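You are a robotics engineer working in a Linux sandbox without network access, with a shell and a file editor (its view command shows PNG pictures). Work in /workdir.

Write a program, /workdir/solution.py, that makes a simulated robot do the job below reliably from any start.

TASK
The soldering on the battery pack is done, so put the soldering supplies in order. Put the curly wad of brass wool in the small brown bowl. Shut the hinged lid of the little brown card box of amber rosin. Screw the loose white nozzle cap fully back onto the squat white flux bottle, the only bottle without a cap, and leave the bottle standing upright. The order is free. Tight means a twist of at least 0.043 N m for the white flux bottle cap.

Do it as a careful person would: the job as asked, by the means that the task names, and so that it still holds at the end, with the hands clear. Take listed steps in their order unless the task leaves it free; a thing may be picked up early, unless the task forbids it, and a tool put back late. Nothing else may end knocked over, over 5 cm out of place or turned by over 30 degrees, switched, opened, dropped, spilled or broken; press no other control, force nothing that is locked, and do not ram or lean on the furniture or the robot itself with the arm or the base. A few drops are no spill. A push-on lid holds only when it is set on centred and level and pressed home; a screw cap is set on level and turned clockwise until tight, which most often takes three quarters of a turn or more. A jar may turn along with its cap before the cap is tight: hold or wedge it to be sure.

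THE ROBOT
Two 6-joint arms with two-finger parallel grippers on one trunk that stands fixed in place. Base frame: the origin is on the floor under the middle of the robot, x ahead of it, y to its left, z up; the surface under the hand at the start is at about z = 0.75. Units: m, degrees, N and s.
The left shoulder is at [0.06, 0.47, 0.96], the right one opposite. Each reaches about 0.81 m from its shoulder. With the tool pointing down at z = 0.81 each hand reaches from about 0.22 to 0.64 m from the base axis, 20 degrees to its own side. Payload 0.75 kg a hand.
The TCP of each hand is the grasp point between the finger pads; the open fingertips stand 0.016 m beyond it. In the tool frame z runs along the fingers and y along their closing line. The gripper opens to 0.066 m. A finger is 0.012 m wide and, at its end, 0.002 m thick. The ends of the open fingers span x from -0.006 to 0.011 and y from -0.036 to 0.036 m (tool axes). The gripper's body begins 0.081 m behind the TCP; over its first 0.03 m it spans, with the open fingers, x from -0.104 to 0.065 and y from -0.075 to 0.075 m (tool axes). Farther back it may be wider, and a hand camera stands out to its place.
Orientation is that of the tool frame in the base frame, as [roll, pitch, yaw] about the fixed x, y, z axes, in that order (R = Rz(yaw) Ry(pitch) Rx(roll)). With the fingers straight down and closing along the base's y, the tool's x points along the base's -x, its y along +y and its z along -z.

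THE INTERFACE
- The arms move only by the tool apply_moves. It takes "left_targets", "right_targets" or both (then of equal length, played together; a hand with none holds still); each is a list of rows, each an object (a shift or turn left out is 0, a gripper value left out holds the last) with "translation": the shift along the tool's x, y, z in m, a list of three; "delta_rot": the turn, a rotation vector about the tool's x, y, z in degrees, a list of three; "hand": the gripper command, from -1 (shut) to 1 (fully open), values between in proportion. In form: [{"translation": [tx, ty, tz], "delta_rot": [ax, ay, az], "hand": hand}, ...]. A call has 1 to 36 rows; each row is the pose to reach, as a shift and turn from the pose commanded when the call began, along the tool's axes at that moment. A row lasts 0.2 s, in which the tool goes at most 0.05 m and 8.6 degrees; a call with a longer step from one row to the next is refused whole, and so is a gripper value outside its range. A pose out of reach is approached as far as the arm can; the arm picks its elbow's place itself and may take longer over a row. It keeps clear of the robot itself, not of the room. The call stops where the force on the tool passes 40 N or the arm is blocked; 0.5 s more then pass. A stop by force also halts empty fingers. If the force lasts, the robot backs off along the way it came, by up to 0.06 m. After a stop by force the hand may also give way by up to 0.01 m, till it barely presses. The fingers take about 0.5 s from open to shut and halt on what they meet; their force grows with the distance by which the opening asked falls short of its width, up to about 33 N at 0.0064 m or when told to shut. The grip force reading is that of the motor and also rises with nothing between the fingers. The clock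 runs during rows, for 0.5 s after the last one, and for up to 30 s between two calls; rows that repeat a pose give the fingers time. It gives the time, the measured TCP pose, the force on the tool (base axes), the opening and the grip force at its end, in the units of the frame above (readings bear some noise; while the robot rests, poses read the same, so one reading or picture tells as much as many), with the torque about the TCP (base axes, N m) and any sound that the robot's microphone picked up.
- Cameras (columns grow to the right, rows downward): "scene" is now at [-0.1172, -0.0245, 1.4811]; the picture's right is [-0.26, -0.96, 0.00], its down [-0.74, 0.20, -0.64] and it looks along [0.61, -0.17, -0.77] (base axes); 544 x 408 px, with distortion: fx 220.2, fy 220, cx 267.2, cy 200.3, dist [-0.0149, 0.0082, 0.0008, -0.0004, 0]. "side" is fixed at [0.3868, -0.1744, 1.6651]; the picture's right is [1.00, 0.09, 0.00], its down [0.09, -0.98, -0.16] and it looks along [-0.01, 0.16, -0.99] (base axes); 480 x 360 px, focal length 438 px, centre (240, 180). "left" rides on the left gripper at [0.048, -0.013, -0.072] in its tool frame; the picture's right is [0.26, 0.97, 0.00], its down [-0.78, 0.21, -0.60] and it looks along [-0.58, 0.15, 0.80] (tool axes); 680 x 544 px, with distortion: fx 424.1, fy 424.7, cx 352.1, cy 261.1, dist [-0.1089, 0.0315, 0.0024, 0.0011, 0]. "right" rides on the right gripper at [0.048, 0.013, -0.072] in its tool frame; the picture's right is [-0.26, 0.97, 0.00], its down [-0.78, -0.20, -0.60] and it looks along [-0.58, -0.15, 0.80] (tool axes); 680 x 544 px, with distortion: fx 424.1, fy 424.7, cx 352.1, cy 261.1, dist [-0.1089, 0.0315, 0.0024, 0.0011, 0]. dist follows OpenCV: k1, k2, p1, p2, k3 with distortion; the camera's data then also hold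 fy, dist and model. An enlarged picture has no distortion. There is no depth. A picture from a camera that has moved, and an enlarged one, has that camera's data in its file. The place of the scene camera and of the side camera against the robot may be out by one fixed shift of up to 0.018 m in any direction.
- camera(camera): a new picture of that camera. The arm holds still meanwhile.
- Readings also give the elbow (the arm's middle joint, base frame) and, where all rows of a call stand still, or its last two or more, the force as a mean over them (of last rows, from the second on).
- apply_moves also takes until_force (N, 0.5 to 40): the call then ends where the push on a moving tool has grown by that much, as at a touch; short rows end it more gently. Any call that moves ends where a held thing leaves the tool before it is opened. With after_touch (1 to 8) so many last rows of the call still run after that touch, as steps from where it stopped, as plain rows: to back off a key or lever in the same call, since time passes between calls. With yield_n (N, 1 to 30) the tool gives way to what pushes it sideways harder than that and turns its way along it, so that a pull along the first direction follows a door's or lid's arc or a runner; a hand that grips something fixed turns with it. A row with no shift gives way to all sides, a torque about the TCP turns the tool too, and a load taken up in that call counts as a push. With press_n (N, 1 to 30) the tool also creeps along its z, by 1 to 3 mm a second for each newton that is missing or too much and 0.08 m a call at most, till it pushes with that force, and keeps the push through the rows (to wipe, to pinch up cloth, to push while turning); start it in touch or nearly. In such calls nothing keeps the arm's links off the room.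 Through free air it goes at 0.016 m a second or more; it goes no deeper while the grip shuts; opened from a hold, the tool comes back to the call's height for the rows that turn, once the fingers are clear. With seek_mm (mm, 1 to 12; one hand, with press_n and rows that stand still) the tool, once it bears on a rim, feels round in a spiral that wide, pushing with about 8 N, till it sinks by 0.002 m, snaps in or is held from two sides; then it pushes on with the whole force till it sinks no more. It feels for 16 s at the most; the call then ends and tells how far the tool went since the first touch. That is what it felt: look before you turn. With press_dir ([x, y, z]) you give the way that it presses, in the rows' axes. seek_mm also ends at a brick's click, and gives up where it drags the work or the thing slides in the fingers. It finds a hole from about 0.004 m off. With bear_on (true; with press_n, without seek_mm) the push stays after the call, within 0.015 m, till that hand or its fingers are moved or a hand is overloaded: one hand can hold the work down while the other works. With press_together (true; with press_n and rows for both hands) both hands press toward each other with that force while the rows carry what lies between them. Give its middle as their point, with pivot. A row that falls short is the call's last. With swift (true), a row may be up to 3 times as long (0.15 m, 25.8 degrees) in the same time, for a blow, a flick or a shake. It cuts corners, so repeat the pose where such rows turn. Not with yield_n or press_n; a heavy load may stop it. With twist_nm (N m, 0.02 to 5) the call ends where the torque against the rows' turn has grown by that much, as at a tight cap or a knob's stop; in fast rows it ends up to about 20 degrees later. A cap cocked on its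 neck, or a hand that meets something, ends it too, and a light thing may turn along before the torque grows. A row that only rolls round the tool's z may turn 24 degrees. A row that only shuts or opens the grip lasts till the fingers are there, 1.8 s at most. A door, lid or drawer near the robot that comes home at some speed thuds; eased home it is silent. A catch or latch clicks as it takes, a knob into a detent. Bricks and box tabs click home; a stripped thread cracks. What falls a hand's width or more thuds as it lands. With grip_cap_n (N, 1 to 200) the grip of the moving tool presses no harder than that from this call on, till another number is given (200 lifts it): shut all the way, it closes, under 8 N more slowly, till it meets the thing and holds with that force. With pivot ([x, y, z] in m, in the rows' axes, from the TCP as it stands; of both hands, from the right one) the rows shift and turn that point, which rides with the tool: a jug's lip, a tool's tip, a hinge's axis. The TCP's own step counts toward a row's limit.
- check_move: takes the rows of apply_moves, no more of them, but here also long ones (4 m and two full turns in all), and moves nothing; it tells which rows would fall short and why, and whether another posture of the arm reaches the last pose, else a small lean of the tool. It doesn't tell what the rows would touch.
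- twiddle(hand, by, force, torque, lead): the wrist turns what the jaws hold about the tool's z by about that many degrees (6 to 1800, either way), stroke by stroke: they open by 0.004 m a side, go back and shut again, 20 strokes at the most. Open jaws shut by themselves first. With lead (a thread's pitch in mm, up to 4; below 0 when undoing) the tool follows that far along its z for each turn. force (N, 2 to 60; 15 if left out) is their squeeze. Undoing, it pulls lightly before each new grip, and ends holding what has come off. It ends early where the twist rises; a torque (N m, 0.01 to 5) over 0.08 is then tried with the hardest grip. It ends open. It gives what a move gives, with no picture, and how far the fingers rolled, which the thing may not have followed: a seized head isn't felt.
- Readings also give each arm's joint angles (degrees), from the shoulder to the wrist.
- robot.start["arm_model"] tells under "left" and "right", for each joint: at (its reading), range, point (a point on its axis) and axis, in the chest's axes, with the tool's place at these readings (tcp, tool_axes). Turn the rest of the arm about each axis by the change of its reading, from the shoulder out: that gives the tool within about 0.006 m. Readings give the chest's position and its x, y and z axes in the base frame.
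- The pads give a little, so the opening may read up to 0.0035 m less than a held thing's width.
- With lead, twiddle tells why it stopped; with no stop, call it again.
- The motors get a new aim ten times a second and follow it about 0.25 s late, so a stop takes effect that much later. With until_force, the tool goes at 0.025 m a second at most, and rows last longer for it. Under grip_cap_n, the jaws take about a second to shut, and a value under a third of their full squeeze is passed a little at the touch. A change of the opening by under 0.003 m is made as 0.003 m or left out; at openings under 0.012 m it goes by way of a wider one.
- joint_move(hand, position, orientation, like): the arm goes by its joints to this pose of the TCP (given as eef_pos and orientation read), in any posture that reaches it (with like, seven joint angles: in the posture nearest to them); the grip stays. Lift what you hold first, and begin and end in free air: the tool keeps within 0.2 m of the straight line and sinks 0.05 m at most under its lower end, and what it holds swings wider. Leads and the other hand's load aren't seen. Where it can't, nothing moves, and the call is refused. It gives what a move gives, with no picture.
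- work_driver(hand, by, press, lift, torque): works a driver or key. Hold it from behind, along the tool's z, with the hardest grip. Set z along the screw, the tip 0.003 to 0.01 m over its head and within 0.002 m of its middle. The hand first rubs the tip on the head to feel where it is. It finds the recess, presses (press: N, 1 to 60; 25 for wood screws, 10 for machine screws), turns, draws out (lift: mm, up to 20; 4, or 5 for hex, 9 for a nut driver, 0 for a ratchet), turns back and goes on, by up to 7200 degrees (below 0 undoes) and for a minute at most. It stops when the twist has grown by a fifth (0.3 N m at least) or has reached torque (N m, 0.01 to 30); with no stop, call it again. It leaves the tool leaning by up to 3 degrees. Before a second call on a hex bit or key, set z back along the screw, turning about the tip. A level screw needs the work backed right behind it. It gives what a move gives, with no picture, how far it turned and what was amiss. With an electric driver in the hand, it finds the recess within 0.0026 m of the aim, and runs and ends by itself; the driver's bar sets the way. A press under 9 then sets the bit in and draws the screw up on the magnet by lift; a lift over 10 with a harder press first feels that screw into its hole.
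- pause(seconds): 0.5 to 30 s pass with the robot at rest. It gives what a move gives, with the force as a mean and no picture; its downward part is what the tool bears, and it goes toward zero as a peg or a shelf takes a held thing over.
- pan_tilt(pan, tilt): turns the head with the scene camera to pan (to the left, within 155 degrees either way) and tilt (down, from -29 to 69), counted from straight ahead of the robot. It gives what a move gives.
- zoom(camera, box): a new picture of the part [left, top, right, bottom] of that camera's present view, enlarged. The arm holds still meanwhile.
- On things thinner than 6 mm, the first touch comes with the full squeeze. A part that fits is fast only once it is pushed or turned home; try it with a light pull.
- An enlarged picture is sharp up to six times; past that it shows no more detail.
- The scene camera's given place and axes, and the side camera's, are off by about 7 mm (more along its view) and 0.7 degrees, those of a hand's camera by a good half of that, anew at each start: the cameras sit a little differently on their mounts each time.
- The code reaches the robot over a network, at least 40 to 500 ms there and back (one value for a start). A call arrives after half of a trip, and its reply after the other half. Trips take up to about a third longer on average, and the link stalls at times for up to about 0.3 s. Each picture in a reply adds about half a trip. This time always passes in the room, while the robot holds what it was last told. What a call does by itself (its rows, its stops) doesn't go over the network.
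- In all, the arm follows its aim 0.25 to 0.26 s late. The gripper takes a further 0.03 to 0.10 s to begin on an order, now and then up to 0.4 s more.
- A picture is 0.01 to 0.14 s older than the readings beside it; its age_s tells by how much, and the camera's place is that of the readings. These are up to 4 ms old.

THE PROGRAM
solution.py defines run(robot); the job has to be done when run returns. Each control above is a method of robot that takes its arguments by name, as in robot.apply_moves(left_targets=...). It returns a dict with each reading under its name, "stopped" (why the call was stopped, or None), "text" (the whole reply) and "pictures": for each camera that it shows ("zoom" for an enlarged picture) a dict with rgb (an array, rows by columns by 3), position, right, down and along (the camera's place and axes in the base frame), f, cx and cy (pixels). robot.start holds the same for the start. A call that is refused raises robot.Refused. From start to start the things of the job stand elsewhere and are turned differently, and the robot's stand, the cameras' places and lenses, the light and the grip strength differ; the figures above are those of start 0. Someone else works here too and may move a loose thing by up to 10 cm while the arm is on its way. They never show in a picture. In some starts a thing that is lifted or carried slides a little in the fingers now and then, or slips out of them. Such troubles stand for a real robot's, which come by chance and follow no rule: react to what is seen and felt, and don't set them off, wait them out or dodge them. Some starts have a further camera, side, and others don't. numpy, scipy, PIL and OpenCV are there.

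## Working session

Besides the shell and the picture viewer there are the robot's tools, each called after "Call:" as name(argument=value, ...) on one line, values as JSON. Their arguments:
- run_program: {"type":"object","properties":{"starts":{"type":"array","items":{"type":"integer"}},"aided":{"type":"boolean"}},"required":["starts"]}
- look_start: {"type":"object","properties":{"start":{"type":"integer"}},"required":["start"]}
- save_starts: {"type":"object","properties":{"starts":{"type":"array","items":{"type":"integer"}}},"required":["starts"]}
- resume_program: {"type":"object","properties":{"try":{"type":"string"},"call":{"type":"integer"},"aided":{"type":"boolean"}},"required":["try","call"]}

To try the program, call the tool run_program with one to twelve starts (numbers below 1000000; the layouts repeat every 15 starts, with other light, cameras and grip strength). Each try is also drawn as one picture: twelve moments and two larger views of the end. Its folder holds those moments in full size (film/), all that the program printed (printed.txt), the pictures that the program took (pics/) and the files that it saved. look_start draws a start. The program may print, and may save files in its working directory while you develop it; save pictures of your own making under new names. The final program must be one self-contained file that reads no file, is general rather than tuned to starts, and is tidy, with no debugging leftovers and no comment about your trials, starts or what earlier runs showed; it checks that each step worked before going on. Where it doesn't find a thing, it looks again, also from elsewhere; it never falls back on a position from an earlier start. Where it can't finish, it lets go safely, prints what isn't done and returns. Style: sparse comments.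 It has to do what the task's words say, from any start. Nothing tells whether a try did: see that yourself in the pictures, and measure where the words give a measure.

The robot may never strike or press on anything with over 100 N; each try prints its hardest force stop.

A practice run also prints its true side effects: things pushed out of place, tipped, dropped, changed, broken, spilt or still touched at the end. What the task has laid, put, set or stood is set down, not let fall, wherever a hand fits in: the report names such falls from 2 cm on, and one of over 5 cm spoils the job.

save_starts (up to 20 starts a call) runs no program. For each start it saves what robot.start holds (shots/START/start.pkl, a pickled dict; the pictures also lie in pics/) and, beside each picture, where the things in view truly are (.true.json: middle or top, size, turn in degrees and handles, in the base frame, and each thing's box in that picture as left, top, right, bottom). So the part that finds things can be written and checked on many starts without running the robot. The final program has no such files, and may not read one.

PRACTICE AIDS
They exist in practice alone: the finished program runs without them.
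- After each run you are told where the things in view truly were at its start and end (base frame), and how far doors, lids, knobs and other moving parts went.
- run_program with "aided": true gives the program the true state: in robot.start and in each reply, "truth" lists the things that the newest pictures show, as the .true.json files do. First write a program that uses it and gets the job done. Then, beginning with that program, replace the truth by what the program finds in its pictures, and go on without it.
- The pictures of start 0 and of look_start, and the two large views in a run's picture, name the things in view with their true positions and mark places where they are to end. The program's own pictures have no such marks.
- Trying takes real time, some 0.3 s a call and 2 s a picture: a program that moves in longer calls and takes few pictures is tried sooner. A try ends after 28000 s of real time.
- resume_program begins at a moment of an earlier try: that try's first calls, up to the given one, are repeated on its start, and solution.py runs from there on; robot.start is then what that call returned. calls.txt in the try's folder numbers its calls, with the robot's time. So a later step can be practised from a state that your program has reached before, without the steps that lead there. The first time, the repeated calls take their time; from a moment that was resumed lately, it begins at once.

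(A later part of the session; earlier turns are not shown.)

View /workdir/view/b.png

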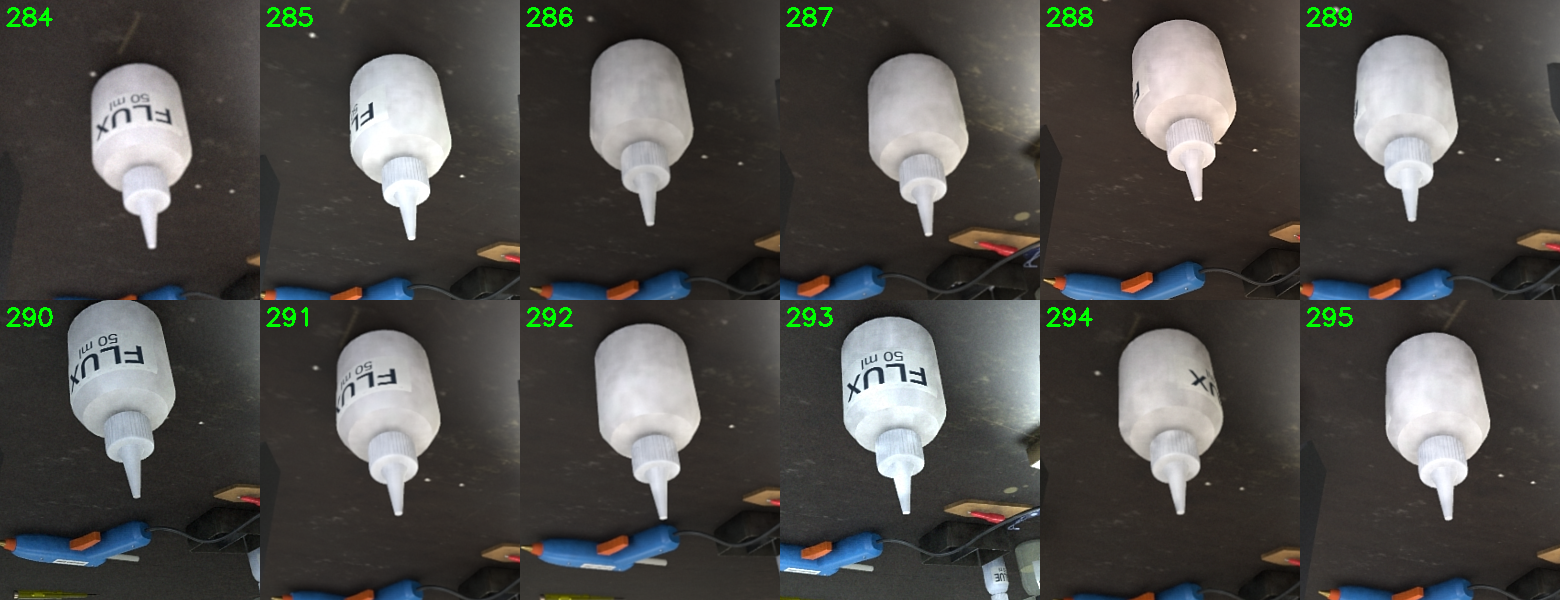

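View /workdir/view/a.png

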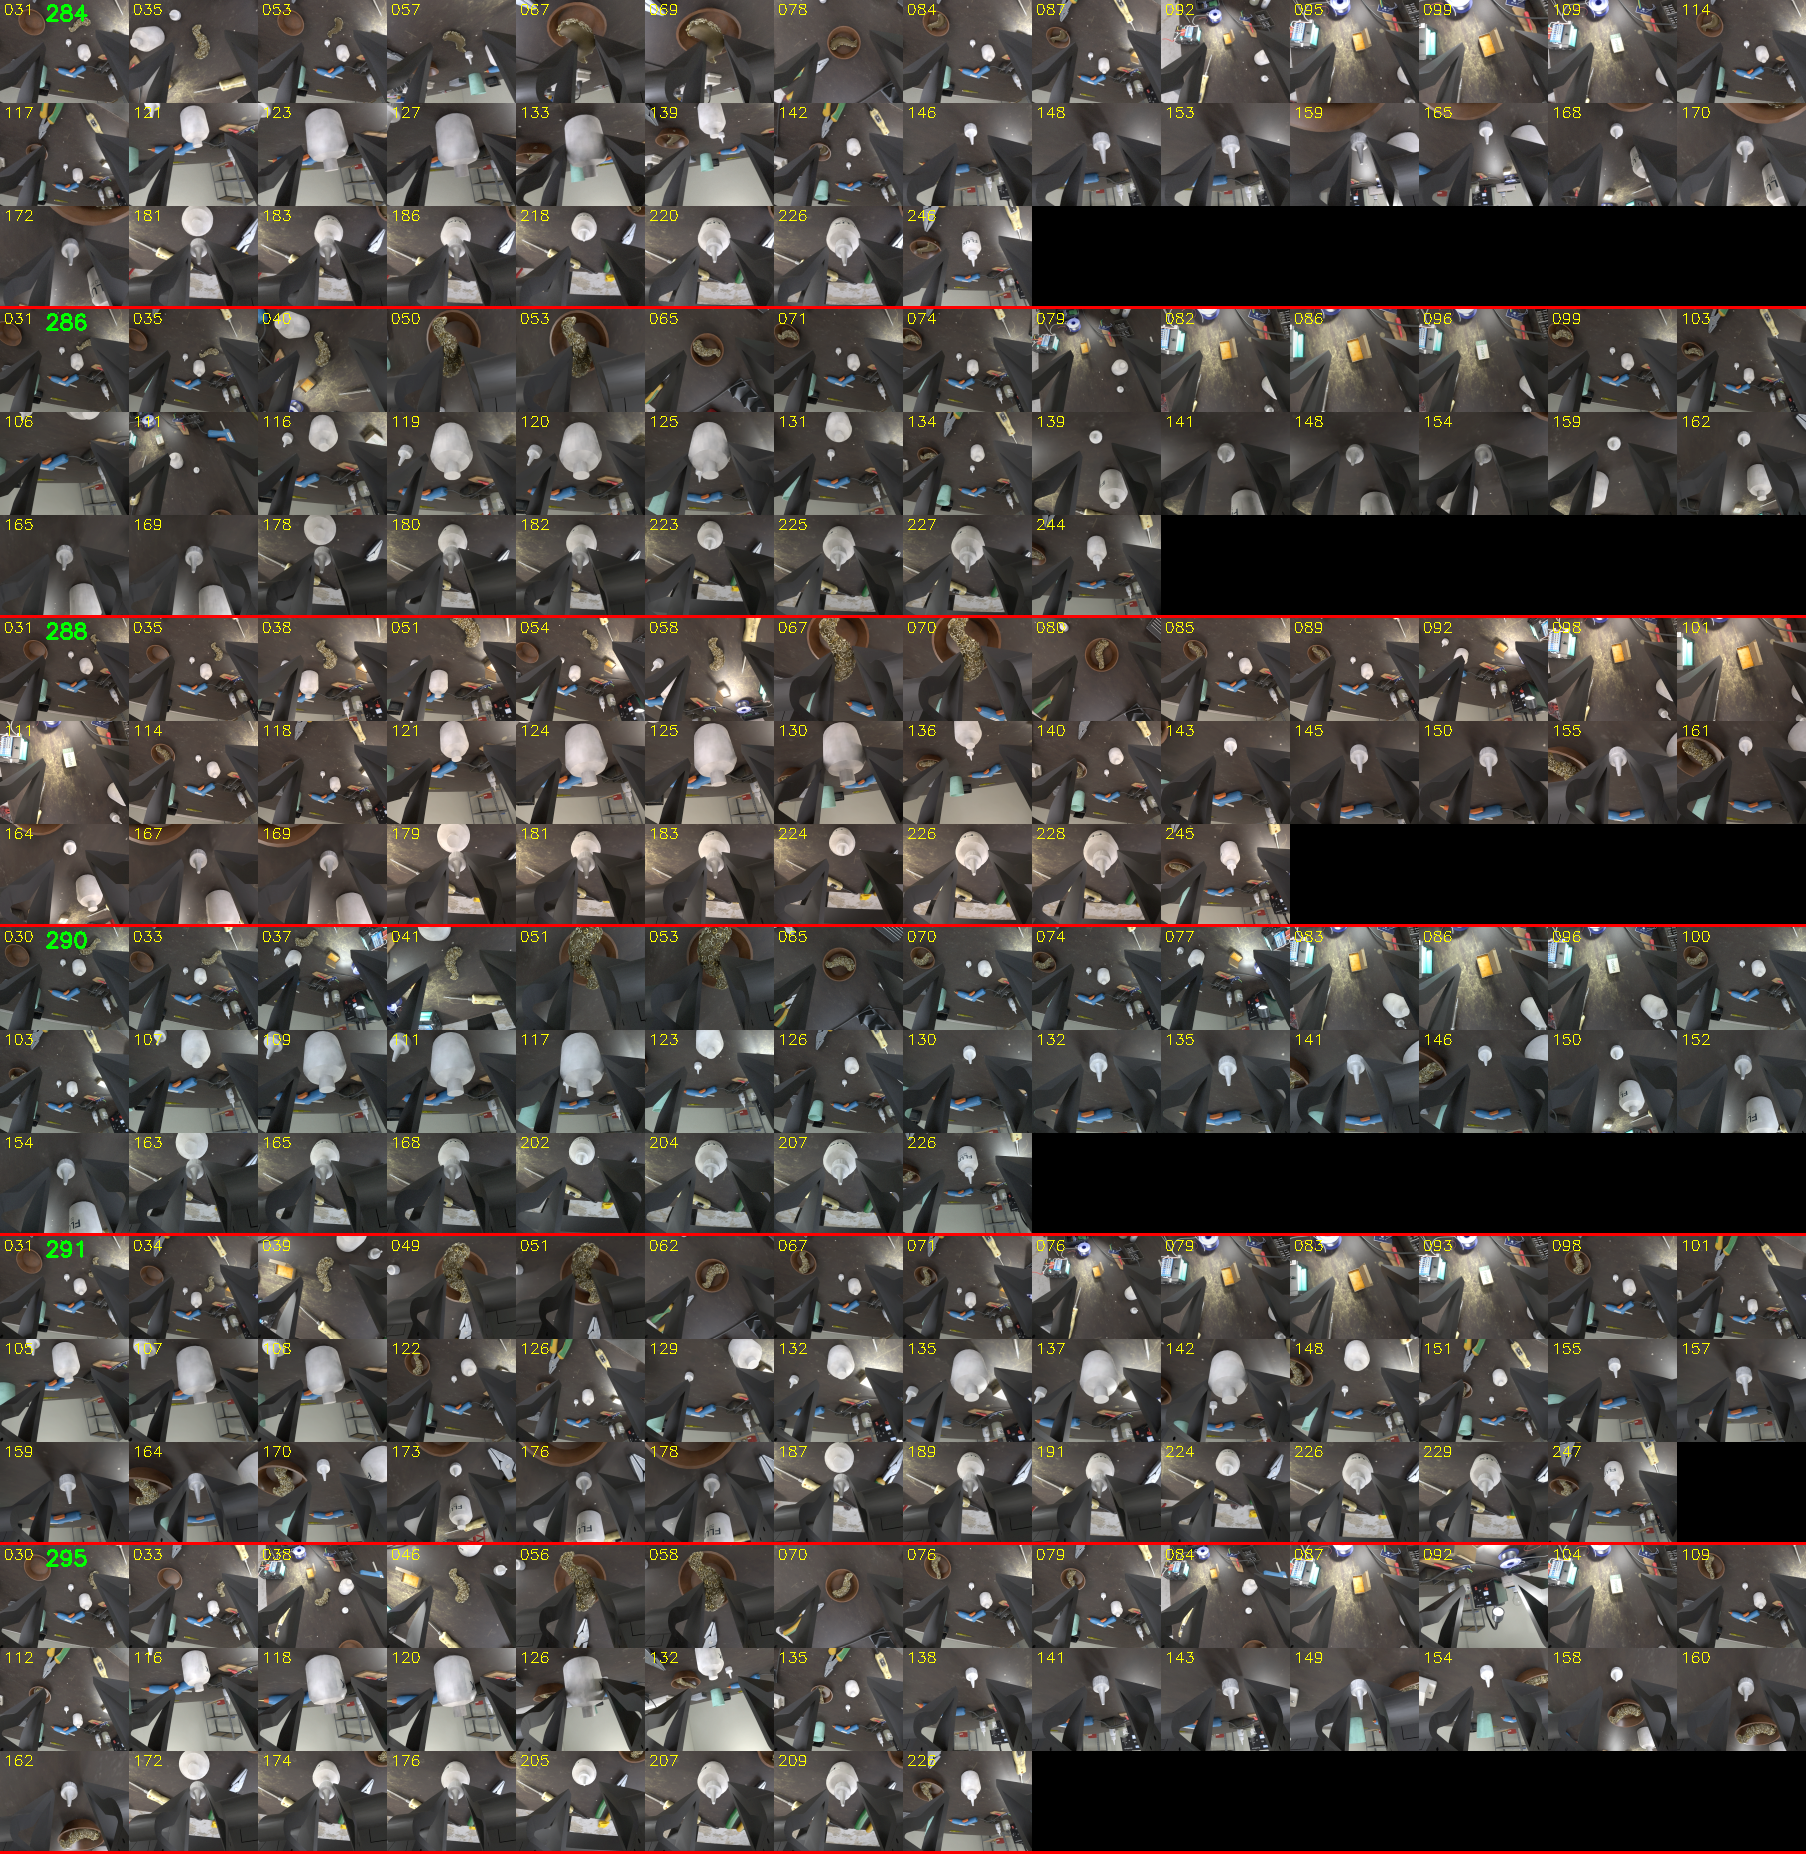

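```bash
cd /workdir; for d in runs/0{28,30,31,34,36,40,44,49,52,55}_*; do s=${d##*start}; echo "$((s%15)) $s $(grep -c joint_move $d/calls.txt) $(grep joint_move $d/calls.txt | tail -n +3 | cut -d' ' -f1 | tr '\n' ',')"; done | sort -n -k1 -k2 | awk '{a[$1]=a[$1]" "$2":"$4} END{for(k=0;k<15;k++)print k,a[k]}'; sed -n 84,101p runs/055_start291/calls.txt | tr '\n' ';'; grep -h -B3 -A1 TROUBLE runs/0{28,30}*/dbg.txt | cut -c1-260 | head -50
```

```text
0  135: 150: 210: 225: 240: 255: 270: 285:
1  136: 151: 211: 226:43, 241: 256: 271:44,64,137, 286:
2  137: 152: 212: 227: 242: 257: 272: 287:
3  138: 153: 213:97, 228: 243: 258:98, 273: 288:
4  139: 154: 214: 229: 244: 259: 274: 289:
5  140: 155: 200: 215: 230: 245: 260:96, 275: 290:
6  141: 156:101, 201: 216: 231: 246: 261: 276:99, 291:98,
7  142: 157: 202:37, 217: 232: 247: 262: 277: 292:
8  143: 158: 203: 218:93, 233: 248: 263: 278: 293:
9  144: 204:308, 219: 234: 249: 264: 279: 294:
10  145: 205: 220: 235: 250: 265: 280: 295:
11  146: 206: 221: 236: 251: 266: 281:
12  147: 207: 222: 237: 252: 267: 282:
13  148: 208: 223: 238:45,96, 253: 268: 283:
14  149: 209: 224: 239: 254: 269: 284:40,
84 142.7 s apply_moves;85 142.8 s camera;86 145.3 s apply_moves;87 145.4 s camera;88 145.8 s camera;89 147.2 s apply_moves;90 149.0 s apply_moves;91 150.4 s apply_moves;92 154.5 s apply_moves;93 155.8 s apply_moves;94 156.6 s apply_moves;95 157.4 s apply_moves;96 159.0 s apply_moves;97 160.0 s apply_moves;98 160.8 s joint_move;99 163.5 s apply_moves;100 163.6 s camera;101 165.0 s apply_moves;[91] sight bottle 0.03 [600.05 -53.85 750.  ] [0.22 0.2 ] [[0.603, -0.054, 0.785], 94.0, 0]
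[93] clasp p [595.97 -56.69 800.11] q5 -0.76 lead [ 0.01 -1.71 -0.1   0.12  0.06 -0.17] F [7.4, 6.3, -0.5] Mz 0.01 w 0.0476 11.3 
[93] best 0.68 [36.83 54.51 56.97  1.64 31.78 -0.77]
[95] TROUBLE the arm stopped: stopped in row 16 (right hand): the held thing left the tool; the commanded pose is now the measured one
[96] letgo p [ 469.07 -145.06  817.94] q5 84.82 lead [ 0.02 -0.   -0.02  0.01  0.12 -0.01] F [2.4, 2.0, 0.0] Mz -0.1 w 0.0 18.2 
```

```bash
cd /workdir; cmp solution.py solution_055.py
```

```text
(no output)
```

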